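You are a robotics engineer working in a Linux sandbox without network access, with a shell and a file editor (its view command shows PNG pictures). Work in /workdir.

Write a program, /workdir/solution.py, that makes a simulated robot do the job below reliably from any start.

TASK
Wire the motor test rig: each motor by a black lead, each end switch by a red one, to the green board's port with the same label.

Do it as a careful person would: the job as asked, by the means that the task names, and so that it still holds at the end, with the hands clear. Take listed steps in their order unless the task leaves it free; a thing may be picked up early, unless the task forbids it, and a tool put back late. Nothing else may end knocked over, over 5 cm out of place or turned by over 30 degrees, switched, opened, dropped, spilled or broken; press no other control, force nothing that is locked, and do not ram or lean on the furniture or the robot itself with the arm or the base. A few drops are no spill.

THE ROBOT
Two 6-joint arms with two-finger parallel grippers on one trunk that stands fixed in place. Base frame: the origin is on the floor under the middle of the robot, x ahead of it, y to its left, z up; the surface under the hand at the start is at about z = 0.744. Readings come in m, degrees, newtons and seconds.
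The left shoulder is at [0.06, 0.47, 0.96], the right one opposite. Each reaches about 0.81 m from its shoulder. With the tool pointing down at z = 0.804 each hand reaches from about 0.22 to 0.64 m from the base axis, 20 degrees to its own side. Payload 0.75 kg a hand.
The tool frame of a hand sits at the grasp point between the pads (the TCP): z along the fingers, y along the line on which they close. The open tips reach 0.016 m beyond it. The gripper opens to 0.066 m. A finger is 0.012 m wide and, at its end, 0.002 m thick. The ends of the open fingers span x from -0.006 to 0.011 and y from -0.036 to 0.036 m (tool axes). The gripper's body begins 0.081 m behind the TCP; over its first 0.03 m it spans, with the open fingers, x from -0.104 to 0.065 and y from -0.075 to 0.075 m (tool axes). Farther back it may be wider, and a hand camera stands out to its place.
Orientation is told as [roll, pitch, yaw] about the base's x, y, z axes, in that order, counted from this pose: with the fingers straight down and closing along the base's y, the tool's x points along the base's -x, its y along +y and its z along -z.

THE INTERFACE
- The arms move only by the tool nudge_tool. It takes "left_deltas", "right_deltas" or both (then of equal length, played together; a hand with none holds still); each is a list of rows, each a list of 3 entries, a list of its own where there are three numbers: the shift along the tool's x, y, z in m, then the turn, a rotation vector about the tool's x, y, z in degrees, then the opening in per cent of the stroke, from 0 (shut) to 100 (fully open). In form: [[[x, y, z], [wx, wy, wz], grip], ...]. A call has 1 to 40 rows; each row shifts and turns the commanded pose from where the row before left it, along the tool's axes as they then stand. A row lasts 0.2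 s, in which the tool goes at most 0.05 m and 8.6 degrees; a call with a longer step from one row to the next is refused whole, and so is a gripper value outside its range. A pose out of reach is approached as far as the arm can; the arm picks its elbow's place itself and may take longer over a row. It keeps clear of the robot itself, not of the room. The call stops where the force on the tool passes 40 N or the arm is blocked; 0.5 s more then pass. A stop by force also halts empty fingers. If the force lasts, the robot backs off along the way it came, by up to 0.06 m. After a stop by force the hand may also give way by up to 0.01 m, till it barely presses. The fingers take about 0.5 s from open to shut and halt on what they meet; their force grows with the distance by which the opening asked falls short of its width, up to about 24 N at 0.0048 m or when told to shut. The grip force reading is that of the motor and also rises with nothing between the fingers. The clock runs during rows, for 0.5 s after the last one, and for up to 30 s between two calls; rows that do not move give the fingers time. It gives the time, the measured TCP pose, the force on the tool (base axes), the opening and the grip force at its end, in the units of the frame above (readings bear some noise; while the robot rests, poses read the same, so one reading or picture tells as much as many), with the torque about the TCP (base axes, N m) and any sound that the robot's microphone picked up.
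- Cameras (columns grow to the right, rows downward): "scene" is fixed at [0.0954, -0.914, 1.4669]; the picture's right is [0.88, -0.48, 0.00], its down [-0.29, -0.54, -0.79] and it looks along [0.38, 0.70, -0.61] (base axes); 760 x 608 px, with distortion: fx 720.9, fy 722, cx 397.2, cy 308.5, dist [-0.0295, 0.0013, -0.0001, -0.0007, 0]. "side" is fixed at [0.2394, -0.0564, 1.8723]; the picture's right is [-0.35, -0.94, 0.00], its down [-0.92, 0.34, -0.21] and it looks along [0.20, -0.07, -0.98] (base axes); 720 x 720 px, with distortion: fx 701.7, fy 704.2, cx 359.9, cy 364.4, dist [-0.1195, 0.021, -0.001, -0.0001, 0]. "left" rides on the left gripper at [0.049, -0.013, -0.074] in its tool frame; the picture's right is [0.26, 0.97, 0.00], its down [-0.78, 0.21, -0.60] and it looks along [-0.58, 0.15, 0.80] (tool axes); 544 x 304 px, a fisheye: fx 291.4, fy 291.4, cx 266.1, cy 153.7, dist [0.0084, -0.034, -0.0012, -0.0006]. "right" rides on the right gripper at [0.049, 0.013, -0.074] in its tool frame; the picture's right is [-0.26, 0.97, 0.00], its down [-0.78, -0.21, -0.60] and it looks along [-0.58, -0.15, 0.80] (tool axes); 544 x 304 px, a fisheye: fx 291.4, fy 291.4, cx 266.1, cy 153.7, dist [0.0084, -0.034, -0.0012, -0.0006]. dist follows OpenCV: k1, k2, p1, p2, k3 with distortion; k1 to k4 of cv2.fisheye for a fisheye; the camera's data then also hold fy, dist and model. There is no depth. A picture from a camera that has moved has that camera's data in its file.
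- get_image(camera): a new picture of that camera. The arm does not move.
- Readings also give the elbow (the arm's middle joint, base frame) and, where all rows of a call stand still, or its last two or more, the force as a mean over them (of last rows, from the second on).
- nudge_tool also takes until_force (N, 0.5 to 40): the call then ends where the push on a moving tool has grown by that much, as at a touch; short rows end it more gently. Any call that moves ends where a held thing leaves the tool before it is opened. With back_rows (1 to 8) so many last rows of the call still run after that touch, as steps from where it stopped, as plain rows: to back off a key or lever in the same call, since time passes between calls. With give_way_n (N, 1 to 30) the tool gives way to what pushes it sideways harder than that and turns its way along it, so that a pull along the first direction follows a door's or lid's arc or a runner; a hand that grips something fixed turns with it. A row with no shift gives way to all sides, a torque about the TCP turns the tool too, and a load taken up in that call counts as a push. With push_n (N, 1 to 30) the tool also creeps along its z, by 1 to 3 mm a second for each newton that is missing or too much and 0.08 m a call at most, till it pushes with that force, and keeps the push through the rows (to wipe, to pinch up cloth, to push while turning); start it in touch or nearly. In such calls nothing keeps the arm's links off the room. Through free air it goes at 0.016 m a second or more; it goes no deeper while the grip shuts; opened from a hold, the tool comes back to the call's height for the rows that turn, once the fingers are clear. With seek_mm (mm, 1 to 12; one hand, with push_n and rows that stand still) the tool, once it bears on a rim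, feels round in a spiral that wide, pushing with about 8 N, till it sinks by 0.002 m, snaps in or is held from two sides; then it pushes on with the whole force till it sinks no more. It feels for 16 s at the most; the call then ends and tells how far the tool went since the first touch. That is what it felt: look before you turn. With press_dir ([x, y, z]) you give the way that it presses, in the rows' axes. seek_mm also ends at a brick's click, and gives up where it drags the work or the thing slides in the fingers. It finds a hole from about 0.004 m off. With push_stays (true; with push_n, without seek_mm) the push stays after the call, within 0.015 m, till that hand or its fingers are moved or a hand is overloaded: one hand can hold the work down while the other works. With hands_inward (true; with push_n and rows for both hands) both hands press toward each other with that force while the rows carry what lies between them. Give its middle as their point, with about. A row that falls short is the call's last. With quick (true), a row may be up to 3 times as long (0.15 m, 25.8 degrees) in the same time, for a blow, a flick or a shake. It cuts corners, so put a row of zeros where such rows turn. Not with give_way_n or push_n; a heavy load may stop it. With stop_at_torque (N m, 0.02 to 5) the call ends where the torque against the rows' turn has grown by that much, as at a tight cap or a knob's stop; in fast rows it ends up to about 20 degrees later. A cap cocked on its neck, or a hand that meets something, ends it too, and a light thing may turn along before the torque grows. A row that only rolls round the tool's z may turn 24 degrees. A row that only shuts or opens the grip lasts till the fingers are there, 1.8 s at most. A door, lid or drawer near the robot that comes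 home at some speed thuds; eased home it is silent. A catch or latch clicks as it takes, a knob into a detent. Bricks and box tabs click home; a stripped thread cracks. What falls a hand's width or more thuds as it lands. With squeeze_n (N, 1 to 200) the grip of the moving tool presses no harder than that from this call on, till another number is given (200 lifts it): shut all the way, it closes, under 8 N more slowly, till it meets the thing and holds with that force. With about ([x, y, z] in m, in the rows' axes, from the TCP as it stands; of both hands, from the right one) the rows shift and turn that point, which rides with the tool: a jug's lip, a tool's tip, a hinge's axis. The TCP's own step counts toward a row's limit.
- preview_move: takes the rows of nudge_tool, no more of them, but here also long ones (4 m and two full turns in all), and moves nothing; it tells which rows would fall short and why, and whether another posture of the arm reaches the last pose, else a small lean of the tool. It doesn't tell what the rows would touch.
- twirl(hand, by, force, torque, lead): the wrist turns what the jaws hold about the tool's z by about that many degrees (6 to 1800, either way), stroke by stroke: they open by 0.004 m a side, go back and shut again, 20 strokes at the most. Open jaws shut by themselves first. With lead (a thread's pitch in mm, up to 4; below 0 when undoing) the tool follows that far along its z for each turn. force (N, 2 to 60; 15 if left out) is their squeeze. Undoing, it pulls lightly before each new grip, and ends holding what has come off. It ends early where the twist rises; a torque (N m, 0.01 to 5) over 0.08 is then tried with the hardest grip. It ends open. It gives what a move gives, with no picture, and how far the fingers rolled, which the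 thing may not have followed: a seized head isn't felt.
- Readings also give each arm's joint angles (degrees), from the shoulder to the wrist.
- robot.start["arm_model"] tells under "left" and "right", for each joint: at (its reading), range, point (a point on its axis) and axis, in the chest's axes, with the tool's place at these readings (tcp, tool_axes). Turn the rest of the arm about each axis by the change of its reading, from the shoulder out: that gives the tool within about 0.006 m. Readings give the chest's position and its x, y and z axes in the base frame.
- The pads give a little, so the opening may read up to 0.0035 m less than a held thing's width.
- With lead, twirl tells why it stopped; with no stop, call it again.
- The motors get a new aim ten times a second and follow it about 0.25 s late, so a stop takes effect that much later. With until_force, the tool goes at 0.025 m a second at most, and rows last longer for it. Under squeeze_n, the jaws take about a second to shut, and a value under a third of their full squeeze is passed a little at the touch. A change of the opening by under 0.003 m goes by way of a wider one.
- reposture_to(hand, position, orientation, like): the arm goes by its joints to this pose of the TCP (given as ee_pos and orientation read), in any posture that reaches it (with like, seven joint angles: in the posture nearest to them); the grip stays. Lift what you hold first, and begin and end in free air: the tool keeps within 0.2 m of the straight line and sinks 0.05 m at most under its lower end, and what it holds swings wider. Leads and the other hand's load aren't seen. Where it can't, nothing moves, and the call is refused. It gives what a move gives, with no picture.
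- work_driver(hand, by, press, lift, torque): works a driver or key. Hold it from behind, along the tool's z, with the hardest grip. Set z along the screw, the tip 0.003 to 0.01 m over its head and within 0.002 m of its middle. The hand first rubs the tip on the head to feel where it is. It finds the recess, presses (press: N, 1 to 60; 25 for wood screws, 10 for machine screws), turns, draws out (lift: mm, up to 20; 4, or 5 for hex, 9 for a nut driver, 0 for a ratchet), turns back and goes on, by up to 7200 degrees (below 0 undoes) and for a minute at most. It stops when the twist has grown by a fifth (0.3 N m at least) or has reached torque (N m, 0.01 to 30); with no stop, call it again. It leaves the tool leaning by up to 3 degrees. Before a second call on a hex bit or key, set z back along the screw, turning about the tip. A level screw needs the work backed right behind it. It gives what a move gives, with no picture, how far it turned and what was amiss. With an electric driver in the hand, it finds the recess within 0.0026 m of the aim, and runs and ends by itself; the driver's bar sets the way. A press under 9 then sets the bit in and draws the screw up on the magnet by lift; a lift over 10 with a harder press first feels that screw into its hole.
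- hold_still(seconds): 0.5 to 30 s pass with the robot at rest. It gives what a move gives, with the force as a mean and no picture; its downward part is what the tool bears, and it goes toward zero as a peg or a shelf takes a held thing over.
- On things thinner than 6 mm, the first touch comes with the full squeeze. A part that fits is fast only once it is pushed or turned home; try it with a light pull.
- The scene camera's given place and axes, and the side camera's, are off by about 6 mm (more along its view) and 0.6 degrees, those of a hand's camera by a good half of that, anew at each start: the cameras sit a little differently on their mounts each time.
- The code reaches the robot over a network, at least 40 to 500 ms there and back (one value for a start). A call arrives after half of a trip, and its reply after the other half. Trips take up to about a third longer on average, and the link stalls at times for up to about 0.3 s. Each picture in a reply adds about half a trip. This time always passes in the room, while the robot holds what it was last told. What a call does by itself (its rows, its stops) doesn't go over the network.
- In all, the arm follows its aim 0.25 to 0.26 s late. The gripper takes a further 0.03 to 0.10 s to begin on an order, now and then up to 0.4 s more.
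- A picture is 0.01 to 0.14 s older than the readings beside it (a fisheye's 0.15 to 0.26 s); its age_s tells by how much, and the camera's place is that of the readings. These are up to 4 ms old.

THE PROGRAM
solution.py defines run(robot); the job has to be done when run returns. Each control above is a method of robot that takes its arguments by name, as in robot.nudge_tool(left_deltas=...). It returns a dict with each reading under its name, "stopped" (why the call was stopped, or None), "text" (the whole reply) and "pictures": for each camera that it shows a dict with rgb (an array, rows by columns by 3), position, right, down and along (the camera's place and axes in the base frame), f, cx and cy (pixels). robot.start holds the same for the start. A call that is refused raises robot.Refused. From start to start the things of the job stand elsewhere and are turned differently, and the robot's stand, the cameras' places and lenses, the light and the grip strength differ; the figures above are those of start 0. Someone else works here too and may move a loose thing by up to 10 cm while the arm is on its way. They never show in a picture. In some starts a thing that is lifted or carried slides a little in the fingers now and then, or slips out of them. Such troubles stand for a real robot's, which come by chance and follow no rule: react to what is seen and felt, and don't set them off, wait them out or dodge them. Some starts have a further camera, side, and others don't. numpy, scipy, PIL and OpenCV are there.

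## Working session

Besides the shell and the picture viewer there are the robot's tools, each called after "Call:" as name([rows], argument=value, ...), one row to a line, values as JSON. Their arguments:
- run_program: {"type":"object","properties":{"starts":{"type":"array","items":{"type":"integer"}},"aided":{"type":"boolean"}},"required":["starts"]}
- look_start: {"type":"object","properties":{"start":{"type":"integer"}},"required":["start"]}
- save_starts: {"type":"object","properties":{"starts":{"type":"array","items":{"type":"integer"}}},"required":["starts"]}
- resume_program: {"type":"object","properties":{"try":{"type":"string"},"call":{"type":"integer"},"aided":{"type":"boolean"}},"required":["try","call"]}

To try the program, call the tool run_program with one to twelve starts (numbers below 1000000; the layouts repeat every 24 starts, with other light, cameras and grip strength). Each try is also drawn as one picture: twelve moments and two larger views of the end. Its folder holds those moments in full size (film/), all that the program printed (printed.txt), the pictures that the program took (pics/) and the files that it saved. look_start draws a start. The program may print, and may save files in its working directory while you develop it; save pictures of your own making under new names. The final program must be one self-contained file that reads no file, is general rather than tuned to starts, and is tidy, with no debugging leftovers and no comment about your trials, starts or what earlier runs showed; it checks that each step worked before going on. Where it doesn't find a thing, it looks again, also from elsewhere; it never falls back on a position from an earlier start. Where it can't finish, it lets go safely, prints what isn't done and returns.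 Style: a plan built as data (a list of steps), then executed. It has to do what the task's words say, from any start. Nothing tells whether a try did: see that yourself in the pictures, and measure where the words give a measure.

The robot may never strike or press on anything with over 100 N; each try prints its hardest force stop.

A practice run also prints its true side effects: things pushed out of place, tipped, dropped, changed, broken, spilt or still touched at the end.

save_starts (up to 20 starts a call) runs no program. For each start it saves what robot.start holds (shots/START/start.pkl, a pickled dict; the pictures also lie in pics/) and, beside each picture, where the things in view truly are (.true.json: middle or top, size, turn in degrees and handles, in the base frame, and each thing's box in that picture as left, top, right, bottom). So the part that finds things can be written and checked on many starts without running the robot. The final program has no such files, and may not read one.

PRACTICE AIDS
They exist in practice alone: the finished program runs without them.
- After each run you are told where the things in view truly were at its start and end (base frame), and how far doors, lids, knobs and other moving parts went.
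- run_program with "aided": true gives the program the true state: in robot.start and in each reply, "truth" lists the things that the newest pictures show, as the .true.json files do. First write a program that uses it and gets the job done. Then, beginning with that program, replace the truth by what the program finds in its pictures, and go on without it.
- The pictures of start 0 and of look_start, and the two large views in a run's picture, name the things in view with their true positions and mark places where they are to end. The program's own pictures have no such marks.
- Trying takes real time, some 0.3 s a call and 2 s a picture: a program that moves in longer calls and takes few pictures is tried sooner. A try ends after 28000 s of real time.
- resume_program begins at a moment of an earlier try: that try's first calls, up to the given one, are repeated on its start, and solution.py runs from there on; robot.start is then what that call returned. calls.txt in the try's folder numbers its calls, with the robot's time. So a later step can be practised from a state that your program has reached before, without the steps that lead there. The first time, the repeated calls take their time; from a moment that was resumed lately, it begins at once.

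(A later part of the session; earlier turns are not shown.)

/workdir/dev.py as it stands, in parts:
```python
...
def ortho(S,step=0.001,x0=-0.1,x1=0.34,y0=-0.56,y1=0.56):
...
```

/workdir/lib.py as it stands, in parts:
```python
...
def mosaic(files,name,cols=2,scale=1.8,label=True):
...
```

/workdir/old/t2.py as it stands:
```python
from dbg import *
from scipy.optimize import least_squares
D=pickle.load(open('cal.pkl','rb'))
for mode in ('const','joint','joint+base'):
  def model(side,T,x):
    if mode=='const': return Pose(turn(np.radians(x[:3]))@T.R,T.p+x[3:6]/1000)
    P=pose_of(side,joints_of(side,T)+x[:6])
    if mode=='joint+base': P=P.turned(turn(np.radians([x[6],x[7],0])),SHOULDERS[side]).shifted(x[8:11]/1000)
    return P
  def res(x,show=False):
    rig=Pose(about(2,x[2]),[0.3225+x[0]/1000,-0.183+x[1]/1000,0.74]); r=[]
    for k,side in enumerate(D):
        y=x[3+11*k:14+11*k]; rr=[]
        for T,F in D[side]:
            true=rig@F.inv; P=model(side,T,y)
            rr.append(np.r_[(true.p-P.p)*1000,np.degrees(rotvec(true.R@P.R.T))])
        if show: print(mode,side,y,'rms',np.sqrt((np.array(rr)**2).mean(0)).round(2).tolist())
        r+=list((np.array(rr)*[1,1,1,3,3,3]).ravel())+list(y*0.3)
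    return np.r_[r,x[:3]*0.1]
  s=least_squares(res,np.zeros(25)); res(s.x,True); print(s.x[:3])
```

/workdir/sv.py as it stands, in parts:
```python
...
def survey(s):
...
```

```bash
cd /workdir; cat parts/p5_leads.py parts/p6_room.py
```

```text
def find_wall(views, rig):
    """How far beyond the rig's middle the table ends at the wall."""
    grid = plane_grid(0.12, 0.5, -0.45, 0.45, 0, 0.002)[:, ::5]
    steps = []
    for view in views:
        u = view.project(rig(grid))
        colour = np.where(view.shows(u)[..., None], np.log(view.sample(u) + 10), np.nan)
        hue = colour - colour.mean(-1, keepdims=True)
        steps.append(hue[6:] - hue[:-6])
    steps = np.concatenate(steps, 1)
    seen = np.isfinite(steps[..., 0])
    size = np.array([np.linalg.norm(np.median(s[ok], 0)) if ok.sum() > 20 else 0 for s, ok in zip(steps, seen)])
    size = np.convolve(size, np.ones(5) / 5, "same")
    return float(grid[size.argmax() + 3, 0, 0])


def cover_rig(view, rig, filled):
    """Marks where the picture shows the rig's parts and the plugs that are in their ports."""
    cover = np.zeros(view.blocked.shape, np.uint8)
    for x, y, z, a, b in list(SOLIDS[2:]) + [(*PORTS[i, :2], PORTS[i, 2] + BODY, 0.013, 0.019) for i in filled]:
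        corners = [(x + i * a / 2, y + j * b / 2, h) for i in (-1, 1) for j in (-1, 1) for h in (PLANK_Z, z)]
        cv2.fillConvexPoly(cover, cv2.convexHull(np.round(view.project(rig(corners))).astype(np.int32)), 1)
    return cv2.dilate(cover, np.ones((3, 3))).astype(np.float32)


class Plug:
    """A loose plug; wide ones belong to the black leads."""
    def __init__(self, pose, wide, score):
        self.pose, self.wide, self.score, self.mate, self.lead = pose, wide, score, None, np.zeros((0, 3))
    @property
    def middle(self):
        return self.pose([0, 0, -BODY / 2])
    @property
    def root(self):
        return self.pose([0, 0, -BODY])


class Survey:
    """The loose plugs and their leads, as some pictures of the table show them."""
    STEP, LENGTH = 0.008, {True: 0.336, False: 0.306}

    def __init__(self, views, rig, wall, filled):
        self.views, self.rig, self.wall, self.plugs = views, rig, wall, []
        for view in views:
            view.cover = cover_rig(view, rig, filled)
            red, green = view.img[..., 0], view.img[..., 1]
            around = cv2.morphologyEx(green, cv2.MORPH_CLOSE, cv2.getStructuringElement(cv2.MORPH_ELLIPSE, (11, 11)))
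            dark, ruddy = (around - green) / (around + 20), np.clip(((red - green) / (red + green + 10) - 0.1) / 0.08, 0, 1)
            view.leads = {True: dark * (1 - ruddy), False: dark * ruddy}
        found = [self.plug_at(spot) for spot in self.white_spots()]
        for plug in sorted(filter(None, found), key=lambda plug: -plug.score):
            if plug.score > 0.6 and all(np.linalg.norm(plug.middle - other.middle) > 0.0125 for other in self.plugs):
                self.plugs.append(plug)

    def white_spots(self):
        grid = plane_grid(-0.14, self.wall - 0.005, -0.7, 0.7, 0.008, 0.002)
        grid[..., 2] += np.minimum(floor_height(grid), PLANK_Z)
        points, white = self.rig(grid), np.zeros(grid.shape[:2], np.float32)
        for view in self.views:
            u = view.project(points)
            shown = view.shows(u) & (np.linalg.norm(points - view.pose.p, axis=-1) < 0.6)
            if shown.any():
                light = view.sample(u).min(-1)
                ground = cv2.medianBlur(np.where(shown, light, np.median(light[shown])).astype(np.uint8), 35)
                ratio = np.clip(light / (ground + 1.0) - 1, 0, 0.6) * shown * (view.sample(u, view.cover) < 0.5)
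                solid = cv2.morphologyEx(ratio.astype(np.float32), cv2.MORPH_OPEN, cv2.getStructuringElement(cv2.MORPH_ELLIPSE, (5, 5)))
                white = np.maximum(white, cv2.GaussianBlur(solid, (0, 0), 2.5))
        peaks = (white > 0.13) & (white == cv2.dilate(white, np.ones((7, 7))))
        return points[peaks][np.argsort(-white[peaks] * np.where(grid[peaks][:, 0] < 0.02, 0.5, 1))[:24]]

    def lead_sign(self, points, wide):
        """From -1 where the pictures show no lead of that colour at the points to 1 where they do."""
        total, count = np.zeros(len(points)), np.zeros(len(points))
        for view in self.views:
            if view.shows(view.project(points[::max(len(points) // 60, 1)])).any():
                u, away = view.project(points), points - view.pose.p
                weight = view.shows(u) * (view.sample(u, view.cover) < 0.5) / np.einsum("ij,ij->i", away, away) ** 2
                total += weight * np.clip(view.sample(u, view.leads[wide]) / 0.2 - 1, -1, 1)
                count += weight
        return total / (count + 1)

    def plug_at(self, spot):
        """The plug that explains a white spot best, or None."""
        star = np.array([(1, 0, 0), (-1, 0, 0), (0, 1, 0), (0, -1, 0), (0, 0, 0)])
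        shares = [view.shows(view.project(spot + 0.014 * star)).mean() - np.linalg.norm(spot - view.pose.p) for view in self.views]
        views = [self.views[i] for i in np.argsort(shares)[::-1][:2] if shares[i] > max(shares) - 0.15]
        light = views[0].sample(views[0].project(spot + plane_grid(-0.003, 0.0031, -0.003, 0.0031, 0, 0.001))).min(-1)
        if np.percentile(light, 10) < 0.68 * light.max():
            return None
        spot = np.r_[spot[:2], TABLE_Z + min(floor_height(self.rig.inv(spot)), BOARD_Z) + THICK / 2]
        headings, guesses = np.radians(np.arange(0, 360, 10)), []
        tails = spot - np.arange(0.015, 0.034, 0.002)[:, None] * np.array([lying(h)[:, 2] for h in headings])[:, None]
        shifts = plane_grid(-0.006, 0.0061, -0.006, 0.0061, 0, 0.0015).reshape(-1, 3)
        for wide in (True, False):
            signs = self.lead_sign(tails.reshape(-1, 3), wide).reshape(len(headings), -1).mean(1)
            leads = [i for i in np.argsort(-signs) if signs[i] > -0.6 and signs[i] >= max(signs[i - 1], signs[(i + 1) % 36])]
            for heading in (headings[i] + off for i in leads[:4] for off in (-0.3, 0, 0.3)):
                pose = Pose(lying(heading), spot + 0.008 * lying(heading)[:, 2])
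                scores = np.mean([edge_scores(view, SHAPES[wide], pose, shifts) for view in views], 0)
                guesses.append((scores.max(), wide, pose.shifted(shifts[scores.argmax()])))
        plugs = []
        for _, wide, pose in sorted(guesses, key=lambda guess: -guess[0])[:4]:
            fit = Fit(views, SHAPES[wide], pose, spread([0.001, 0.002, 0.002], [10, 3, 3], pose.R), (3, 2, 2), pose([0, 0, -0.008]))
            stubs = [fit.pose([(-0.1 * s, bend * s, -BODY - s) for s in np.arange(0.004, 0.021, 0.002)]) for bend in np.arange(-0.3, 0.31, 0.1)]
            stub = self.lead_sign(np.vstack(stubs), wide).reshape(len(stubs), -1).mean(1).max()
            plugs.append(Plug(fit.pose, wide, fit.score + 0.08 * stub))
        return max(plugs, key=lambda plug: plug.score, default=None)

    def trace(self, plug, port=None):
        """Follows a plug's lead over its length, towards a port if one is given; gives ways and their scores."""
        length = self.LENGTH[plug.wide] - (self.STEP if port is None else 0.045)
        count = int(round(length / self.STEP))
        step, to_rig = length / count, self.rig.inv
        ways, heads, scores = to_rig(plug.root)[None, None], -(to_rig.R @ plug.pose.R[:, 2])[None], np.zeros(1)
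        bends = np.array([(a, b) for a in (-0.36, -0.2, -0.08, 0, 0.08, 0.2, 0.36) for b in (-0.25, 0, 0.25)])
        for left in step * np.arange(count)[::-1]:
            sides = unit(cross(heads, UP) + 1e-6)
            turned = unit(heads[:, None] + bends[:, :1] * sides[:, None] + bends[:, 1:] * cross(sides, heads)[:, None]).reshape(-1, 3)
            parent = np.repeat(np.arange(len(heads)), len(bends))
            last = ways[parent, -1]
            points = last + step * turned
            floor = np.minimum(floor_height(points), np.minimum(last[:, 2] + 0.002, BOARD_Z)) + LEAD_RADIUS
            points[:, 2] = np.maximum(points[:, 2], floor)
            turned = unit(points - last)
            aloft = np.minimum((points[:, 2] - floor) / 0.015, 1) * (0.5 if port is None or left > 0.22 else 0.05)
            gained = scores[parent] - aloft - 5 * np.sum((turned - heads[parent]) ** 2, 1)
            short = np.zeros(len(points))
            if port is not None:
                short = np.maximum(np.linalg.norm(points - PORTS[port] - (BODY + 0.035) * UP, axis=1) - 0.9 * left - 0.015, 0) / 0.003
            order = np.argsort(short - gained)
            _, first = np.unique(np.round(points[order] / [0.0015, 0.0015, 0.003]) @ [1, 1e3, 1e6], return_index=True)
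            keep = order[first]
            probes = self.rig(np.vstack([points[keep], (points[keep] + last[keep]) / 2]))
            gained[keep] += self.lead_sign(probes, plug.wide).reshape(2, -1).mean(0)
            keep = keep[np.argsort((short - gained)[keep])[:200]]
            ways, heads, scores = np.concatenate([ways[parent[keep]], points[keep, None]], 1), turned[keep], gained[keep]
        return self.rig(ways), heads @ self.rig.R.T, scores - short[keep]

    def pair(self, wide, port=None):
        """Pairs the plugs of one kind by their leads. With a port, gives the plugs in the order
        in which they are likely to hang on it, each with its score."""
        plugs = [plug for plug in self.plugs if plug.wide == wide]
        links, alone, ways = np.full((len(plugs),) * 2, -99.0), np.zeros(len(plugs)), {}
        for i, plug in enumerate(plugs):
            lines, heads, scores = self.trace(plug)
            alone[i], plug.lead = max(scores.max() / 2 - 6, 0), lines[scores.argmax()]
            for j, other in enumerate(plugs):
                miss = other.pose.inv(lines[:, -1]) + [0, 0, BODY + self.STEP]
                closed = scores - np.linalg.norm(miss / [0.004, 0.002, 0.003], axis=1) - 10 * (1 - heads @ other.pose.R[:, 2])
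                links[i, j], ways[i, j] = closed.max(), lines[closed.argmax()]
        both = 0.75 * np.maximum(links, links.T) + 0.25 * np.minimum(links, links.T)

        @functools.cache
        def match(rest):
            if not rest:
                return 0.0, []
            i, options = rest[0], []
            for j in rest:
                score, pairs = match(tuple(k for k in rest if k not in (i, j)))
                options.append((score + alone[i], pairs) if i == j else (score + both[i, j], pairs + [(i, j)]))
            return max(options)

        everyone, ranked = list(range(len(plugs))), []
        if port is not None:
            for i, plug in enumerate(plugs):
                lines, _, scores = self.trace(plug, port)
                ranked.append((scores.max() / 2 + match(tuple(k for k in everyone if k != i))[0], i, lines[scores.argmax()]))
            ranked.sort(key=lambda entry: -entry[0])
            for _, i, line in ranked[:1]:
                plugs[i].lead = line
                everyone.remove(i)
        for pair in match(tuple(everyone))[1]:
            for i, j in (pair, pair[::-1]):
                plugs[i].mate, plugs[i].lead = plugs[j], ways[i, j] if links[i, j] >= links[j, i] else ways[j, i][::-1]
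        self.links = both
        return [(score, plugs[i]) for score, i, _ in ranked]
# ---------------------------------------------------------------- room for the hands
HAND_BOXES = [(-0.104, -0.03, 0.033, -0.16, -0.081), (-0.035, 0.03, 0.075, -0.111, -0.081),
              (0.03, 0.068, 0.026, -0.111, -0.06), (-0.04, 0.04, 0.04, -0.24, -0.111)]
HAND_POINTS = np.array([(x, y, z) for x0, x1, half, z0, z1 in HAND_BOXES for z in (z0, z1)
                        for x in np.linspace(x0, x1, 5) for y in np.linspace(-half, half, int(half / 0.009) + 1)])
FINGER_POINTS = np.vstack([FINGER_PARTS[0][:4] * (1 - s) + FINGER_PARTS[0][4:] * s for s in (0, 0.05, 0.1, 0.17, 0.25, 0.35, 0.5, 0.7, 1)]
                          + FINGER_PARTS[1:])
PLUG_POINTS = np.array([(THICK / 2, y, z) for y in np.linspace(-0.007, 0.007, 4) for z in np.linspace(-0.018, -0.001, 5)]
                       + [(0.0025, y, 0.006) for y in (-0.004, 0.004)])


def finger_points(gap):
    one = FINGER_POINTS + [0, gap / 2, 0]
    return np.vstack([one, one * [1, -1, 1]])


class Grasp:
    """A way to take a plug. A straight one holds it fit for plugging in; any other serves to move it."""
    def __init__(self, lean, twist, roll, spare, straight, back_to_front=False):
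        self.twist, self.spare, self.straight = twist, spare, straight
        self.R = lying(0).T @ about(0, roll) @ tool(twist + (0 if back_to_front else 180), lean)
        self.pinch = np.array([-0.0015, 0, -0.014 if straight else -0.0105])
        self.cost = abs(roll) / 8 + (0.014 - spare) * 150 + (abs(lean + 28) / 8 + abs(twist) / 7 if straight else abs(lean) / 40 + abs(twist) / 20)

    def pose(self, plug):
        return plug.pose @ Pose(self.R, self.pinch - self.R @ PINCH)

    def gap(self, plug):
        return SHAPES[plug.wide].width + self.spare + 0.02 * abs(math.sin(math.radians(self.twist)))


STRAIGHT_GRASPS = sorted((Grasp(lean, twist, roll, spare, True) for lean in (-34, -31, -28, -25, -22) for twist in (-10, 0, 10)
                          for roll in (-12, -6, 0, 6, 12) for spare in (0.014, 0.008)), key=lambda grasp: grasp.cost)
MOVING_GRASPS = sorted((Grasp(lean, twist, roll, spare, False, back) for lean in (-33, -20, 0, 20, 36) for twist in (-48, -35, -20, 0, 20, 35, 48)
                        for roll in (-14, 0, 14) for spare in (0.014, 0.008) for back in (False, True)), key=lambda grasp: grasp.cost)


class Room:
    """What the hands must keep clear of: the wall, the rig with its wiring, and the loose leads."""
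    CELL, CORNER = 0.002, np.array([-0.16, -0.44])

    def __init__(self, rig, wall, filled, plugs):
        self.rig, self.wall, self.plugs = rig, wall, plugs
        grid = plane_grid(self.CORNER[0], -self.CORNER[0], self.CORNER[1], -self.CORNER[1], 0, self.CELL)
        hard, soft = floor_height(grid).astype(np.float32), np.zeros(grid.shape[:2], np.float32)
        for port in filled:
            x, y = np.moveaxis(np.abs(grid[..., :2] - PORTS[port, :2]), -1, 0)
            hard[(x < 0.007) & (y < 0.01)] = PORTS[port, 2] + BODY + 0.006
            soft = np.maximum(soft, ((x < 0.11) & (y < 0.14) & (grid[..., 0] > -0.07)) * np.float32(PORTS[port, 2] + 0.07))
        grow = lambda heights, cells: cv2.dilate(heights, cv2.getStructuringElement(cv2.MORPH_ELLIPSE, (2 * cells + 1,) * 2))
        self.near, self.far = grow(hard, 1), np.maximum(grow(hard, 4), THICK)
        self.aloft = np.maximum(grow(np.maximum(hard + 0.01, soft), 9), 0.022)

    def clearance(self, points, heights):
        """The least height of the points above a map."""
        P = self.rig.inv(points)
        i, j = np.clip((P[:, :2] - self.CORNER) / self.CELL + 0.5, 0, np.array(heights.shape) - 1).astype(int).T
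        return float(np.min(P[:, 2] - heights[i, j]))

    def off_wall(self, pose):
        return self.wall - self.rig.inv(pose(np.vstack([HAND_POINTS, finger_points(0.04)])))[:, 0].max()

    def fits(self, pose):
        return self.off_wall(pose) > 0.007 and self.clearance(pose(HAND_POINTS), self.far) > 0.004

    def loose_points(self, but=None):
        """Points on the tops of the loose plugs and of their leads."""
        plugs = [plug for plug in self.plugs if plug is not but]
        leads = [plug.lead for plug in plugs if but is None or plug is not but.mate]
        leads = [lead[:-1] + s * np.diff(lead, axis=0) + LEAD_RADIUS * UP for lead in leads for s in (0, 0.33, 0.67)]
        return [np.vstack([np.zeros((0, 3))] + part) for part in ([plug.pose(PLUG_POINTS) for plug in plugs], leads)]

    @staticmethod
    def crowding(pose, gap, loose):
        """The cost of what lies under or between the fingers."""
        cost = 0.0
        for points, price in zip(loose, (7, 4)):
            x, y, z = pose.inv(points).T
            depth = PINCH[2] - z
            outside = np.max([-depth, -0.0006 - 0.36 * depth - x, x - 0.0089 - 0.2 * depth, np.abs(y) - gap / 2 - 0.0033 - 0.43 * depth], 0)
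            cost += price * np.clip(1 - outside.min(initial=1) / 0.005, 0, 1.5)
        return cost

    def grasp_pose(self, side, plug, grasp):
        """The hand's pose for that grasp, or None where it has no room or is out of reach."""
        pose = grasp.pose(plug)
        if not within_reach(side, pose):
            return None
        lift = max(0.0005 - self.clearance(pose(finger_points(grasp.gap(plug))), self.near), 0)
        pose = pose.shifted(lift * UP)
        return pose if lift < (0.0035 if grasp.straight else 0.0055) and self.fits(pose) else None

    def best_grasp(self, sides, plug, grasps):
        """The cheapest of the grasps: its cost, the side and the grasp."""
        best, loose = (np.inf, None, None), self.loose_points(plug)
        sides = [side for side in sides if np.linalg.norm(plug.middle - SHOULDERS[side]) < 0.8]
        for grasp in grasps:
            for side in sides if grasp.cost < best[0] else ():
                pose = self.grasp_pose(side, plug, grasp)
                if pose:
                    cost = grasp.cost + self.crowding(pose, grasp.gap(plug), loose) + 200 * max(0.015 - self.off_wall(pose), 0)
                    cost += 400 * (pose.p[2] - grasp.pose(plug).p[2]) + 30 * max(stretch(side, pose) - 0.57, 0)
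                    best = min(best, (cost, side, grasp), key=lambda option: option[0])
        return best

    def way(self, arm, goal, load):
        """Poses that lead straight up, over all that stands between, and straight down to the goal."""
        start = arm.goal
        roll = abs(joints_of(arm.side, start)[5] - joints_of(arm.side, goal)[5])
        count = int(max(np.linalg.norm(goal.p - start.p) / 0.025, roll / 7.5, angle(start.R[:, 2], goal.R[:, 2]) / 7.5)) + 1
        poses = [start] + arm.between(start, goal, count)
        points = np.vstack([HAND_POINTS, finger_points(arm.opening), load])
        for i, pose in enumerate(poses):
            margin = min(0.025, self.off_wall(start) + 0.01 * i, self.off_wall(goal) + 0.01 * (count - i))
            poses[i] = pose.shifted(self.rig.R[:, 0] * min(self.off_wall(pose) - margin, 0))
        heights = [pose.p[2] + max(-self.clearance(pose(points), self.aloft), 0) for pose in poses]
        for i, pose in enumerate(poses):
            pose = pose.shifted((max(h - 0.012 * max(abs(i - j) - 1, 0) for j, h in enumerate(heights)) - pose.p[2]) * UP)
            for _ in range(12):
                q = joints_of(arm.side, pose)
                inward = unit((SHOULDERS[arm.side] - pose.p + HAND * pose.R[:, 2]) * [1, 1, 0])
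                pose = pose.shifted(max(stretch(arm.side, pose) - 0.598, 0) * inward + 0.008 * UP * (q[4] < 12 or abs(q[3]) > 75))
            poses[i] = pose
        return poses + [goal]
```

```bash
cd /workdir; cat parts/p7_job.py; cat dev.py
```

```text
# ---------------------------------------------------------------- the job
SWING = 15.0        # degrees between the fingers and a plug that is held for plugging in
PIVOT_X = 0.082     # where the pinch is when a plug stands upright against the plank's far edge
NO_LOAD = np.zeros((0, 3))


class Trouble(Exception):
    """Something didn't work as it should; the job looks again and has another go."""


def swing_of(held):
    return math.degrees(math.atan2(held.R[0, 2], held.R[2, 2]))


def load_of(held, wide):
    return held(np.vstack([SHAPES[wide].body, SHAPES[wide].nose]))


class Job:
    def __init__(self, robot):
        self.robot, self.filled, self.wall, self.carried, self.shunned = robot, set(), 0.3, None, []
        self.calibration = Calibration(0, 0, 0)
        self.arms = {side: Arm(robot, side, self.calibration) for side in SIDES}
        self.parked = dict.fromkeys(SIDES, False)
        self.room = None

    @property
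    def rig(self):
        return self.calibration.rig()

    # ---- moving about
    def travel(self, arm, goal, load=NO_LOAD, gap=None):
        for other in self.arms.values():
            if other is not arm and not self.parked[other.side]:
                self.park(other)
        self.parked[arm.side] = False
        self.move(arm, goal, load, gap)

    def move(self, arm, goal, load=NO_LOAD, gap=None):
        arm.anchor()
        if not arm.go(*self.room.way(arm, goal, load), gap=gap, rest=1):
            raise Trouble(arm.reply["stopped"])

    def park(self, arm):
        self.move(arm, Pose(tool(), SHOULDERS[arm.side] * [0, 1.1, 0] + [0.28, 0, 1.05]), gap=STROKE)
        self.parked[arm.side] = True

    def station(self, side, y, back=0.0):
        """A pose from which the hand's camera sees the rig and the table at this y of the rig."""
        poses = (self.rig @ Pose(tool(0, min(130 * b - 10, 0)), [-back - b, y, 0.24]) for b in np.arange(0, 0.2, 0.01))
        return next((pose for pose in poses if within_reach(side, pose)), None)

    def pictures(self, ys, back=0.0):
        """Pictures from above these places along the rig, each by the nearer arm."""
        views = []
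        for side in sorted(SIDES, key=lambda side: self.parked[side]):
            sign, arm = np.sign(SHOULDERS[side][1]), self.arms[side]
            for y in sorted(ys, key=lambda y: sign * y):
                pose = self.station(side, y, back)
                if pose and sign * self.rig([0, y, 0])[1] >= 0:
                    self.travel(arm, pose, gap=STROKE)
                    views.append(arm.look())
        return views

    # ---- getting to know the place
    def find_rig(self):
        pictures = self.robot.start["pictures"]
        for arm in self.arms.values():
            arm.find_mount(pictures[arm.side])
        x, y, yaw, score = locate_rig([View(picture) for picture in pictures.values()])
        self.calibration.x[:3] = x, y, yaw
        self.room = Room(self.rig, self.wall, (), [])
        for arm in self.arms.values():
            self.park(arm)

    def calibrate(self, side):
        arm, sign, seen = self.arms[side], np.sign(SHOULDERS[side][1]), 0
        for yaw, lean, x, z in ((0, 0, -0.04, 0.24), (70, -15, 0, 0.18), (-70, -15, 0, 0.18), (0, 0, -0.06, 0.2), (-40, 0, -0.04, 0.26), (40, 0, -0.04, 0.16)):
            poses = (self.rig @ Pose(tool(sign * yaw, lean), [x, sign * y, z]) for y in np.arange(0.1, 0.5, 0.01))
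            self.travel(arm, next(pose for pose in poses if sign * pose.p[1] > 0.05 and within_reach(side, pose)), gap=STROKE)
            seen += arm.look().rig is not None
            if seen == 3:
                return
        raise Trouble("the %s hand's camera doesn't make out the rig" % side)

    def survey(self, port=None):
        """Looks over the table. With a port, gives the plug at the other end of that port's lead."""
        views = self.pictures((np.arange(8) - 3.5) * 0.135)
        self.wall = find_wall(views, self.rig)
        survey = Survey(views, self.rig, self.wall, self.filled)
        ranked = [entry for wide in (False, True) for entry in survey.pair(wide, port if port is not None and WIDE[port] == wide else None)]
        self.room = Room(self.rig, self.wall, self.filled, survey.plugs)
        return ranked[0][1] if ranked else None

    # ---- choosing
    def over_port(self, port, held, height):
        return self.rig @ Pose(DOWN, PORTS[port] + (NOSE + height) * UP) @ held.inv

    def pluggers(self, port):
        held = Pose(about(1, SWING), PINCH + about(1, SWING) @ [0, 0, 0.014])
        return [side for side in SIDES if stretch(side, self.over_port(port, held, 0.02)) < 0.58]

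    def way_to_take(self, plug, port):
        """The cost, side and grasp for getting this plug on its way to the port."""
        straight = self.room.best_grasp(self.pluggers(port), plug, STRAIGHT_GRASPS)
        if straight[0] < 5:
            return straight
        cost, side, grasp = self.room.best_grasp(SIDES, plug, MOVING_GRASPS)
        return min(straight, (cost + 6, side, grasp), key=lambda option: option[0])

    def choose(self, ports):
        """The loose plug to begin a lead with, and the port for it."""
        options = []
        for plug in self.room.plugs:
            if plug.wide != WIDE[ports[0]] or plug.mate is None:
                continue
            for first, second in (ports, ports[::-1]):
                mate, at = plug.mate, self.rig(PORTS[first] * [1, 1, 0])
                out = (mate.root - at) * [1, 1, 0]
                dragged = np.linalg.norm(out) - Survey.LENGTH[plug.wide] + 0.045
                cost = max(dragged, -dragged - 0.06, 0) / 0.04 + np.linalg.norm(plug.middle - at) / 0.1
                cost += 3 * sum(np.linalg.norm(plug.middle - spot) < 0.02 for spot in self.shunned)
                if cost < 14 or not options:
                    lay = mate.pose
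                    mate.pose = lay.shifted(-unit(out) * max(dragged, 0))
                    cost += 0.7 * min(self.way_to_take(mate, second)[0], 15)
                    mate.pose = lay
                    options.append((cost + self.way_to_take(plug, first)[0], plug, first))
        cost, plug, port = min(options, key=lambda option: option[0], default=(np.inf, None, None))
        if cost == np.inf:
            raise Trouble("no lead of the right colour can be taken")
        return plug, port

    # ---- handling a plug
    def pick(self, arm, plug, grasp):
        """Takes the plug after two closer looks; gives its pose in the hand."""
        self.travel(arm, grasp.pose(plug).shifted(0.06 * UP), gap=0.045)
        for height, within in ((0.02, 0.009), (0.0, 0.003)):
            fit = plug_at_rest(arm.look(), plug.wide, plug.pose, within)
            if fit.score < 0.45:
                raise Trouble("the plug isn't where it was seen")
            plug.pose = fit.pose
            if height or not self.room.grasp_pose(arm.side, plug, grasp):
                grasp = self.room.best_grasp([arm.side], plug, [other for other in STRAIGHT_GRASPS + MOVING_GRASPS if other.straight == grasp.straight
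                                                                 and np.linalg.norm(rotvec(other.R.T @ grasp.R)) < 0.3])[2]
            if grasp is None:
                raise Trouble("there is no room to take the plug")
            goal = self.room.grasp_pose(arm.side, plug, grasp)
            arm.grip = arm.grip if height else 100 * grasp.gap(plug) / STROKE
            if not arm.settle(goal.shifted(height * UP), tries=1 if height else 4):
                raise Trouble(arm.reply["stopped"])
        arm.go(gap=0, rest=4)
        held = arm.pose.inv @ plug.pose
        self.carried = (arm, plug, arm.pose, grasp, held)
        if not arm.shift(0.02 * UP, 0.025 * UP, step=0.015, rest=1) or arm.opening < 0.007:
            raise Trouble("the fingers hold no plug")
        return held

    def look_at_held(self, guess, slide, swing):
        """Finds how the carried plug sits in the fingers."""
        arm, plug = self.carried[:2]
        if abs(arm.opening + 0.001 - SHAPES[plug.wide].width) > 0.0014:
            raise Trouble("the fingers don't hold the plug by its sides")
        view = arm.look()
        guess = Pose(about(1, swing_of(guess)), guess.p * [1, 0, 1])
        fit = plug_in_hand(view, plug.wide, guess, slide, swing)
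        if fit.score < 0.5:
            fit = max(fit, plug_in_hand(view, plug.wide, guess, 0.008, 24), key=lambda fit: fit.score)
        if fit.score < 0.35:
            raise Trouble("the held plug isn't made out")
        held = view.tool.inv @ fit.pose
        self.carried = self.carried[:4] + (held,)
        x, _, z = held.inv(PINCH)
        if not (-0.021 < z < -0.007 and abs(x) < 0.0075):
            raise Trouble("the plug sits badly in the fingers")
        return held

    def pivot_pose(self, held, port, tether):
        """Where the held plug's nose is best set down beside the plank's far edge."""
        arm, plug = self.carried[:2]
        tip, options = held([0, 0, NOSE]), []
        plugs, leads = [self.rig.inv(points) for points in self.room.loose_points(plug)]
        here = self.rig.inv(arm.pose.p)[1]
        for lean in (20, 16, 12):
            R = self.rig.R @ tool(0, lean)
            for y in np.arange(-0.31, 0.311, 0.01):
                first, last = Pose(R, self.rig([0.086, y, 0.006]) - R @ tip), Pose(R, self.rig([PIVOT_X - 0.003, y, 0.019]) - R @ PINCH)
                if within_reach(arm.side, first) and within_reach(arm.side, last) and self.room.fits(last):
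                    cost = (20 - lean) / 8 + abs(y - here) / 0.15 + abs(y - PORTS[port, 1]) / 0.1
                    for points, price, half in ((plugs, 20, 0.025), (leads, 4, 0.02)):
                        cost += price * np.any((np.abs(points[:, 1] - y) < half) & (np.abs(points[:, 0] - 0.088) < 0.02) & (points[:, 2] < 0.02))
                    cost += sum(abs(y - PORTS[other, 1]) < 0.035 for other in self.filled)
                    if tether is not None:
                        cost += max(np.linalg.norm(PORTS[tether, :2] - [0.11, y]) - Survey.LENGTH[plug.wide] + 0.09, 0) / 0.005
                    options.append((cost, lean, first))
        if not options:
            raise Trouble("there is no place to set the plug upright")
        return min(options, key=lambda option: option[0])[1:]

    def set_upright(self, held, port, tether):
        """Swings the plug between the eased fingers, its nose against the plank's edge."""
        arm, plug = self.carried[:2]
        lean, goal = self.pivot_pose(held, port, tether)
        ahead, pinch = self.rig.R[:, 0], lambda: self.rig.inv(arm.pose(PINCH))[0]
        self.travel(arm, goal.shifted(0.025 * UP), load_of(held, plug.wide))
        held = self.look_at_held(held, 0.002, 4)
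        arm.settle(Pose(goal.R, self.rig([0.086, self.rig.inv(goal.p)[1], 0.006]) - goal.R @ held([0, 0, NOSE])), tries=2)
        arm.go(rest=8, push_n=2, press_dir=(-UP @ arm.aim.R).tolist())
        arm.shift(-ahead * np.clip(self.rig.inv(arm.pose(held([0, 0, NOSE])))[0] - 0.078, 0.004, 0.014), step=0.003, rest=1)
        arm.go(squeeze_n=5, rest=2)
        end, radius = PIVOT_X + (SWING - lean) * 0.000385, 0.0225
        xs = np.linspace(pinch(), min(end + 0.004, pinch()), 6)
        rise = np.sqrt(radius ** 2 - np.minimum(xs - PIVOT_X, 0.02) ** 2) + np.minimum((xs[0] - xs) / 2, 0.003)
        arm.shift(*(ahead * np.diff(xs)[:, None] + UP * np.diff(rise)[:, None]), step=0.0015, rest=1)
        for _ in range(3):
            if pinch() > end + 0.0008:
                arm.shift(ahead * (end - pinch()), step=0.0015, rest=1)
        swing = lean + (pinch() - PIVOT_X) / 0.000385
        arm.go(squeeze_n=200, rest=3)
        arm.shift(0.008 * ahead + 0.004 * UP, 0.04 * UP + 0.01 * ahead, step=0.02, rest=1)
        return self.look_at_held(held.turned(about(1, swing - swing_of(held)), PINCH).shifted([-0.002, 0, 0]), 0.0048, 12)

    def plug_in(self, held, port):
        """Pushes the held plug into the port till it snaps, and lets go."""
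        arm, plug = self.carried[:2]
        self.travel(arm, self.over_port(port, held, 0.025), load_of(held, plug.wide))
        for _ in range(4):
            held = self.look_at_held(held, 0.0024, 4)
            arm.settle(self.over_port(port, held, 0.008), tries=1)
            arm.look()
            arm.settle(self.over_port(port, held, 0.004), within=0.001, tries=3, point=held([0, 0, NOSE]))
            arm.heard = ""
            arm.go(rest=5, push_n=14, seek_mm=4, press_dir=(-UP @ arm.aim.R).tolist())
            if "snap" in arm.heard:
                break
            arm.shift(0.03 * UP, step=0.01, rest=1)
            arm.anchor()
        else:
            raise Trouble("the plug doesn't snap into the port")
        self.filled.add(port)
        self.room = Room(self.rig, self.wall, self.filled, [other for other in self.room.plugs if other is not plug])
        self.let_go(arm, SHAPES[plug.wide].width + 0.01, -arm.pose.R[:, 2])

    def let_go(self, arm, gap, away):
        arm.go(gap=gap, rest=3, squeeze_n=200)
        self.carried = None
        arm.shift(0.02 * away, 0.03 * away, step=0.015, rest=1)

    def set_down(self, port, tether):
        """Lays the carried plug on a free spot from which it can be taken straight to the port."""
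        arm, plug, taken, grasp, held = self.carried
        heading = math.atan2(plug.pose.R[1, 2], plug.pose.R[0, 2]) + math.radians(grasp.twist)
        load, loose, was = load_of(held, plug.wide), self.room.loose_points(plug), self.rig.inv(plug.middle)
        spots = [(np.hypot(x - was[0], y - was[1]) / 0.08 + abs(spin) / 25 + max((was[:2] - (x, y)) @ plug.pose.R[:2, 2], 0) / 0.04, x, y, spin)
                 for x in np.arange(0.125, self.wall - 0.095, 0.02) for y in was[1] + np.arange(-0.3, 0.31, 0.025) for spin in range(-80, 81, 20)]
        best = (np.inf, None)
        for cost, x, y, spin in sorted(spots):
            if cost > best[0]:
                break
            spot, R = self.rig([x, y, THICK / 2]), about(2, spin) @ taken.R
            goal = Pose(R, spot - R @ PINCH)
            goal = goal.shifted((TABLE_Z + 0.0015 - goal(np.vstack([load, finger_points(0.03)]))[:, 2].min()) * UP)
            if abs(y) > 0.5 or not within_reach(arm.side, goal) or not self.room.fits(goal):
                continue
            for points, price, near in zip(loose, (8, 3), (0.04, 0.028)):
                cost += price * (np.linalg.norm(points - spot, axis=1).min(initial=1) < near)
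            if tether is not None:
                cost += max(np.linalg.norm(PORTS[tether, :2] - [x, y]) - Survey.LENGTH[plug.wide] + 0.04, 0) / 0.004
            for off in (-0.3, 0, 0.3):
                R = lying(heading + math.radians(spin) + off)
                ghost = Plug(Pose(R, spot + 0.01 * R[:, 2]), plug.wide, 0)
                poses = [(side, self.room.grasp_pose(side, ghost, STRAIGHT_GRASPS[0])) for side in self.pluggers(port)]
                cost += 0 if any(pose for _, pose in poses) else 3 + 8 * abs(y - PORTS[port, 1])
            best = min(best, (cost, goal), key=lambda option: option[0])
        goal = best[1] or taken.shifted(0.01 * UP)
        self.travel(arm, goal.shifted(0.02 * UP), load)
        arm.settle(goal, tries=2)
        self.let_go(arm, 0.036, UP)

    def advance(self, ports):
        """One go at a lead: a plug is plugged in, or laid where it can be taken better."""
        tether = next((port for port in ports if port in self.filled), None)
        plug = self.survey(tether)
        if tether is None:
            plug, port = self.choose(ports)
        elif plug is None:
            raise Trouble("the lead's other plug isn't found")
        else:
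            port = ports[ports[0] == tether]
        _, side, grasp = self.way_to_take(plug, port)
        if grasp is None:
            raise Trouble("the plug can't be reached")
        try:
            held = self.pick(self.arms[side], plug, grasp)
            if grasp.straight:
                held = self.look_at_held(held, 0.0036, 8)
                for _ in range(3):
                    if swing_of(held) > SWING + 11:
                        held = self.set_upright(held, port, tether)
                if swing_of(held) > SWING + 11:
                    raise Trouble("the plug doesn't swing upright")
                self.plug_in(held, port)
        except Trouble:
            self.shunned.append(plug.middle)
            raise
        finally:
            if self.carried and self.arms[side].opening > 0.002:
                self.set_down(port, tether)
            elif self.carried:
                self.let_go(self.arms[side], 0.036, UP)

    def wire(self, name, *ports):
        for _ in range(10):
            try:
                self.advance(ports)
            except Trouble as trouble:
                print("%s: %s" % (name, trouble))
            if self.filled.issuperset(ports):
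                return
        raise Trouble("%s isn't wired" % name)

    def clear_hands(self):
        for arm in self.arms.values():
            self.park(arm)


PLAN = [("find_rig",), ("calibrate", "left"), ("calibrate", "right"),
        ("wire", "Y STOP", 10, 5), ("wire", "X STOP", 11, 4), ("wire", "Z", 7, 2), ("wire", "Y", 8, 1), ("wire", "X", 6, 0), ("wire", "E", 9, 3),
        ("clear_hands",)]
"""dev harness: logs to log.txt, pictures with fits, state pickles for resume"""
import sys,time,pickle,os,traceback,functools
import numpy as np, cv2, core
from core import *
np.set_printoptions(precision=1,suppress=True,linewidth=220)
LOG=None; ST=dict(n=0,last=None,fits=[],depth=0,t=0,truth=None,t0=time.time())
def log(*a):
    global LOG
    if LOG is None: LOG=open('log.txt','w',buffering=1)
    print(*a,file=LOG)
def fmt(x):
    if isinstance(x,Pose): n=x.R[:,2]; return f'P{x.p*1000}b{np.degrees(np.arctan2(n[0],n[2])):.0f}'
    if isinstance(x,Plug):
        n=x.pose.R[:,2]; return f"{'B' if x.wide else 'r'}{CAL[0].rig().inv(x.middle)*1000}h{np.degrees(np.arctan2(n[1],n[0])):.0f}"
    if isinstance(x,Arm): return x.side
    if isinstance(x,Grasp): return f'G{x.args}'
    if isinstance(x,(tuple,list)): return '('+','.join(fmt(y) for y in x)+')'
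    if isinstance(x,float): return f'{x:.3g}'
    if isinstance(x,np.ndarray): return 'arr'
    return str(x)
CAL=[None]
class Spy:
    def __init__(s,robot): s.robot=robot; s.start=robot.start; s.Refused=robot.Refused
    def __getattr__(s,name):
        if name.startswith('__'): raise AttributeError(name)
        def f(**k):
            r=getattr(s.robot,name)(**k); ST['n']+=1; ST['truth']=r.get('truth') or ST['truth']; ST['t']=r.get('t',ST['t'])
            if r.get('heard') or r.get('stopped'): log(f"  ! #{ST['n']} {name} heard={r.get('heard')} stopped={str(r.get('stopped'))[:110]}",*[v for a,v in r.items() if 'went since' in a and 'stopped' not in a])
            if name in('nudge_tool','reposture_to'):
                h=k.get('hand') or ('left' if 'left_deltas' in k else 'right')
                log(f"    #{ST['n']}",name[:3],h[0],len(k.get(h+'_deltas',[])),{a:b for a,b in k.items() if a in('push_n','squeeze_n','seek_mm')} or '',r[h+'_ee_pos'],r[h+'_orientation'],'F',r[h+'_wrist_force'],'op',r[h+'_opening'],'q',r[h+'_joint angles'][4:],'t',r['t'])
            return r
        return f
def flush():
    if ST['last']:
        n,v=ST['last']; cv2.imwrite(f'p{n:03d}.png',v.rgb[...,::-1]); im=cv2.resize(v.rgb,None,fx=2,fy=2,interpolation=cv2.INTER_CUBIC)
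        for f in ST['fits']:
            for u,g,sh in zip(f.u,f.good,f.shown):
                if sh: cv2.circle(im,tuple(int(x) for x in np.round((u+.5)*2-.5)),1,(0,255,255) if g else (255,0,255),-1)
        if ST['fits']: cv2.imwrite(f'd{n:03d}.jpg',im[...,::-1])
        pickle.dump(slim(v),open(f'p{n:03d}.pkl','wb'))
    ST['last']=None; ST['fits']=[]
def slim(v): return dict(pose=v.pose,tool=v.tool,f=v.f,c=v.c,k=v.k,fingers=np.packbits(v.fingers),rig=CAL[0].rig(),truth=ST['truth'],n=v.n)
def loadview(d,n):
    s=pickle.load(open(f'{d}/p{n:03d}.pkl','rb')); rgb=cv2.imread(f'{d}/p{n:03d}.png')[...,::-1].copy(); R=s['pose'].R
    v=View(dict(rgb=rgb,right=R[:,0],down=R[:,1],along=R[:,2],position=s['pose'].p,f=s['f'][0],fy=s['f'][1],cx=s['c'][0],cy=s['c'][1],dist=s['k'][:4],model='fisheye'))
    v.tool=s['tool']; v.fingers=np.unpackbits(s['fingers']).reshape(rgb.shape[:2]); v.blocked=np.maximum(v.rim,cv2.dilate(v.fingers,np.ones((5,5)))); v.rigpose=s['rig']; v.truth=s['truth']; v.n=n
    return v
def truth_near(p):
    c=[t for t in ST['truth'] or [] if 'plug' in t['name']]
    if not c: return ''
    t=min(c,key=lambda t:np.linalg.norm(np.array(t['centre'])-p)); return f"TRUE d{(np.array(t['centre'])-p)*1000} yaw {t['yaw']} tilt {t['tilt']}"
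def ortho(S,step=0.001,x0=-0.1,x1=0.34,y0=-0.56,y1=0.56):
    g=plane_grid(x0,x1,y0,y1,0.004,step); P=S.rig(g); im=np.zeros(g.shape,np.float32); best=np.full(g.shape[:2],9.)
    for v in S.views:
        u=v.project(P); d=np.where(v.shows(u),np.linalg.norm(P-v.pose.p,axis=-1),9); m=d<best; im[m]=v.sample(u,v.rgb.astype(np.float32))[m]; best=np.minimum(best,d)
    im=np.ascontiguousarray(im[::-1,::-1].astype(np.uint8))
    def px(Q):
        q=S.rig.inv(Q); return np.round(np.stack([(y1-q[...,1])/step,(x1-q[...,0])/step],-1)).astype(np.int32)
    for k,p in enumerate(S.plugs):
        c=(0,255,255) if p.wide else (255,255,0)
        cv2.line(im,tuple(px(p.middle)),tuple(px(p.pose([0,0,0.02]))),(0,0,255),1); cv2.putText(im,f'{k} {p.score:.2f}',tuple(px(p.middle)+[-20,-12]),0,0.4,c,1)
        for q in p.lead: cv2.circle(im,tuple(px(q)),1,tuple(int(x) for x in np.random.default_rng(min(k,S.plugs.index(p.mate)) if p.mate in S.plugs else k+50).integers(80,255,3)),-1)
    return im
def hook():
    def wrap(owner,name,after):
        f=getattr(owner,name)
        @functools.wraps(f)
        def g(*a,**k):
            r=f(*a,**k); after(r,*a); return r
        setattr(owner,name,g)
    def looked(v,arm,*a):
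        flush(); v.n=ST['n']; ST['last']=(ST['n'],v)
        log(f"    #{ST['n']} look {arm.side[0]}",v.rig and f'{v.rig.count} {v.rig.share:.2f} s{v.rig.strain:.0f} {v.rig.moved[:3]*1000}','pinch',CAL[0].rig().inv(v.tool(PINCH))*1000)
    wrap(Arm,'look',looked)
    def inhand(f,v,wide,guess,*a):
        ST['fits'].append(f); h=v.tool.inv@f.pose; log(f'   held {fmt(h)} pinch{h.inv(PINCH)*1000} score {f.score:.2f} (guess {fmt(guess)})',truth_near(f.pose([0,0,-0.0062])))
    wrap(core,'plug_in_hand',inhand)
    def atrest(f,v,wide,guess,*a):
        ST['fits'].append(f); log(f'   rest {fmt(Plug(f.pose,wide,0))} up{f.pose.R[2]*57.3} moved{(f.pose.p-guess.p)*1000} score {f.score:.2f}',truth_near(f.pose([0,0,-0.0062])))
    wrap(core,'plug_at_rest',atrest)
    def paired(r,S,wide,*a):
        if r: log('   ranked',fmt(r[:3]))
        if wide:
            log(f"   survey s{ST['n']:03d} views {[v.n for v in S.views]} wall {S.wall:.3f} plugs {len(S.plugs)} mated {sum(p.mate is not None for p in S.plugs)} scores",np.array([100*p.score for p in S.plugs]).astype(int)); cv2.imwrite(f"s{ST['n']:03d}.jpg",ortho(S)[...,::-1])
    wrap(Survey,'pair',paired)
    for g in STRAIGHT_GRASPS+MOVING_GRASPS:
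        z=lying(0)@g.R; g.args=f"{'S' if g.straight else 'M'} z{z[:,2]*57.3} tw{g.twist} sp{g.spare*1000:.0f}"
    for name in 'advance choose pick set_upright plug_in set_down calibrate check_ports'.split():
        def make(name,f):
            def g(self,*a):
                if name=='advance':
                    pickle.dump({k:v for k,v in self.__dict__.items() if k not in('robot','arms')}|dict(arms={s:{k:v for k,v in x.__dict__.items() if k!='robot'} for s,x in self.arms.items()}),open(f"st{ST['n']:03d}.pkl",'wb'))
                log(f"> #{ST['n']} t={ST['t']:.0f} real={time.time()-ST['t0']:.0f} {name}{fmt(a)}")
                try: r=f(self,*a)
                except Trouble as e: log(f"< #{ST['n']} {name} TROUBLE {e}"); raise
                if r is not None: log(f"< {name} {fmt(r)}")
                return r
            return g
        if hasattr(Job,name): setattr(Job,name,make(name,getattr(Job,name)))
def start(robot,state=None):
    hook(); r=Spy(robot)
    if state:
        r.start=robot.hold_still(seconds=0.5); ST['n']=int(state[-7:-4])+1
    job=Job(r)
    if state:
        d=pickle.load(open(state,'rb'))
        for s,x in d.pop('arms').items(): job.arms[s].__dict__.update(x)
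        job.__dict__.update(d)
    CAL[0]=job.calibration
    return job
def finish(job):
    flush()
    for c in ('scene','side'):
        try: cv2.imwrite(f'end_{c}.jpg',job.robot.get_image(camera=c)['pictures'][c]['rgb'][...,::-1])
        except Exception: pass
    print('filled',len(job.filled),f"t={ST['t']:.0f} real={time.time()-ST['t0']:.0f} cpu={time.process_time():.0f}")
def play(robot,plan,state=None):
    job=start(robot,state)
    try:
        for name,*args in plan: getattr(job,name)(*args)
    except Exception: log(traceback.format_exc()); print(traceback.format_exc()[-300:])
    finish(job)
```

```bash
cd /workdir; cat sv.py t2.py lib.py; ls runs runs/017* | head -80; ls v | head -50
```

```text
from dbg import *
from lib import *
def survey(s):
    f=sorted(glob.glob(f'/workdir/runs/*_start{s}/survey.pkl'))[0]
    d=pickle.load(open(f,'rb'))
    for v,_ in d['views']:
        v.img=cv2.GaussianBlur(v.rgb.astype(np.float32),(0,0),0.7); v.rim=View(dict(rgb=v.rgb,right=[1,0,0],down=[0,1,0],along=[0,0,1],position=[0,0,0],f=v.f[0],cx=v.c[0],cy=v.c[1],model='fisheye')).rim; v.blocked=np.maximum(v.blocked,v.rim)
    T={}
    for _,t in d['views']:
        for x in t or []:
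            if 'plug' in x['name']: T[tuple(x['centre'])]=x
    d['truth']=list(T.values()); d['views']=[v for v,_ in d['views']]
    return d
from dev import ortho
from sv import *
import sys
ims=[]
for s in map(int,sys.argv[1:]):
    d=survey(s); rig=d['cal'].rig(); t=time.time(); wall=find_wall(d['views'],rig); S=Survey(d['views'],rig,wall,[]); t1=time.time(); S.pair(False); S.pair(True); t2=time.time()
    err=[]
    for T in d['truth']:
        p=min(S.plugs,key=lambda p:np.linalg.norm(p.pose([0,0,-0.0062])-T['centre'])); n=p.pose.R[:,2]
        err.append(np.r_[(p.pose([0,0,-0.0062])-T['centre'])*1000,(np.degrees(np.arctan2(n[1],n[0]))-T['yaw'])%180-90,p.wide!=('motor' in T['name'])])
    err=np.array(err)
    print(s,f'wall {wall:.3f} n={len(S.plugs)} wide={sum(p.wide for p in S.plugs)} mated={sum(p.mate is not None for p in S.plugs)} minscore {min(p.score for p in S.plugs):.2f}',np.abs(err).max(0),f'{t1-t:.1f}s {t2-t1:.1f}s',len(S.white_spots()),np.sort(S.links[np.triu_indices(len(S.links),1)])[::-1][:6],flush=True)
    ims.append(ortho(S))
mosaic(ims[:4],'m',cols=1,scale=1.0)
import pickle, json, numpy as np, cv2
def load(s): return pickle.load(open(f'/workdir/shots/{s}/start.pkl','rb'))
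def save(n,rgb): cv2.imwrite(f'/workdir/v/{n}.png',rgb[...,::-1])
import glob,os
def mosaic(files,name,cols=2,scale=1.8,label=True):
    ims=[]
    for f in files:
        im=cv2.imread(f) if isinstance(f,str) else f[...,::-1].copy()
        im=cv2.resize(im,None,fx=scale,fy=scale,interpolation=cv2.INTER_CUBIC if scale>1 else cv2.INTER_AREA)
        if label and isinstance(f,str): cv2.putText(im,os.path.basename(f)[:-4],(4,16),0,0.55,(0,255,255),1)
        ims.append(im)
    H=max(i.shape[0] for i in ims);W=max(i.shape[1] for i in ims)
    ims=[np.pad(i,((0,H-i.shape[0]),(0,W-i.shape[1]),(0,0))) for i in ims]
    while len(ims)%cols: ims.append(np.zeros_like(ims[0]))
    cv2.imwrite(f'/workdir/v/{name}.png',np.vstack([np.hstack(ims[i:i+cols]) for i in range(0,len(ims),cols)]))
from scipy.spatial.transform import Rotation as Rot
R0=np.diag([-1.,1,-1])
def ori(rpy): return Rot.from_euler('xyz',rpy,degrees=True).as_matrix()@R0
def loadpic(f):
    d=json.load(open(f[:-4]+'.json')); d['rgb']=cv2.imread(f)[...,::-1].copy(); return d
def camR(c): return np.array([c['right'],c['down'],c['along']],float).T
def proj(c,P):
    q=(np.asarray(P,float)-np.array(c['position']))@camR(c); k=c['dist']
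    if c['model']=='fisheye':
        r=np.hypot(q[...,0],q[...,1])+1e-12; t=np.arctan2(r,q[...,2]); td=t*(1+k[0]*t**2+k[1]*t**4+k[2]*t**6+k[3]*t**8)
        x,y=q[...,0]/r*td,q[...,1]/r*td
    else:
        a,b=q[...,0]/q[...,2],q[...,1]/q[...,2]; r2=a*a+b*b; s=1+k[0]*r2+k[1]*r2**2+k[4]*r2**3
        x=a*s+2*k[2]*a*b+k[3]*(r2+2*a*a); y=b*s+k[2]*(r2+2*b*b)+2*k[3]*a*b
    return np.stack([c['f']*x+c['cx'],c['fy']*y+c['cy']],-1)
def warp(c,P):
    uv=proj(c,P).astype(np.float32); return cv2.remap(c['rgb'],uv[...,0],uv[...,1],cv2.INTER_CUBIC)
runs:
003_start0
004_start0
005_start0
006_start0
007_start0
008_start0
009_start0
010_start1
011_start0
012_start0
013_start0
014_start0
015_start0
016_start0
016_start1
016_start10
016_start11
016_start2
016_start3
016_start4
016_start5
016_start6
016_start7
016_start8
016_start9
017_start0
017_start2

runs/017_start0:
calls.txt
d037.jpg
d039.jpg
d045.jpg
d047.jpg
d057.jpg
d060.jpg
d089.jpg
d091.jpg
d096.jpg
d098.jpg
d107.jpg
d110.jpg
d138.jpg
d140.jpg
d144.jpg
d146.jpg
d156.jpg
d159.jpg
d188.jpg
d190.jpg
d194.jpg
d196.jpg
d204.jpg
d207.jpg
end_scene.jpg
end_side.jpg
film
film.png
log.txt
p006.pkl
p006.png
p008.pkl
p008.png
p010.pkl
p010.png
p013.pkl
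p013.png
p015.pkl
p015.png
p017.pkl
p017.png
p019.pkl
p019.png
p021.pkl
p021.png
p023.pkl
p023.png
p025.pkl
p025.png
a.png
b.png
m.png
```

```bash
cd /workdir; cat > t5.py <<'E'
from sv import *
import sys
ims=[]
for s in map(int,sys.argv[1:]):
    d=survey(s); rig=d['cal'].rig()
    class S: pass
    S.views=d['views']; S.rig=rig; S.plugs=[]
    ims.append(ortho(S,step=0.0007))
mosaic(ims,'m',cols=1,scale=1.0)
E
python3 t5.py 0 1 2; cp v/m.png v/m1.png; python3 t5.py 3 4 5; cp v/m.png v/m2.png
```

```text
(no output)
```

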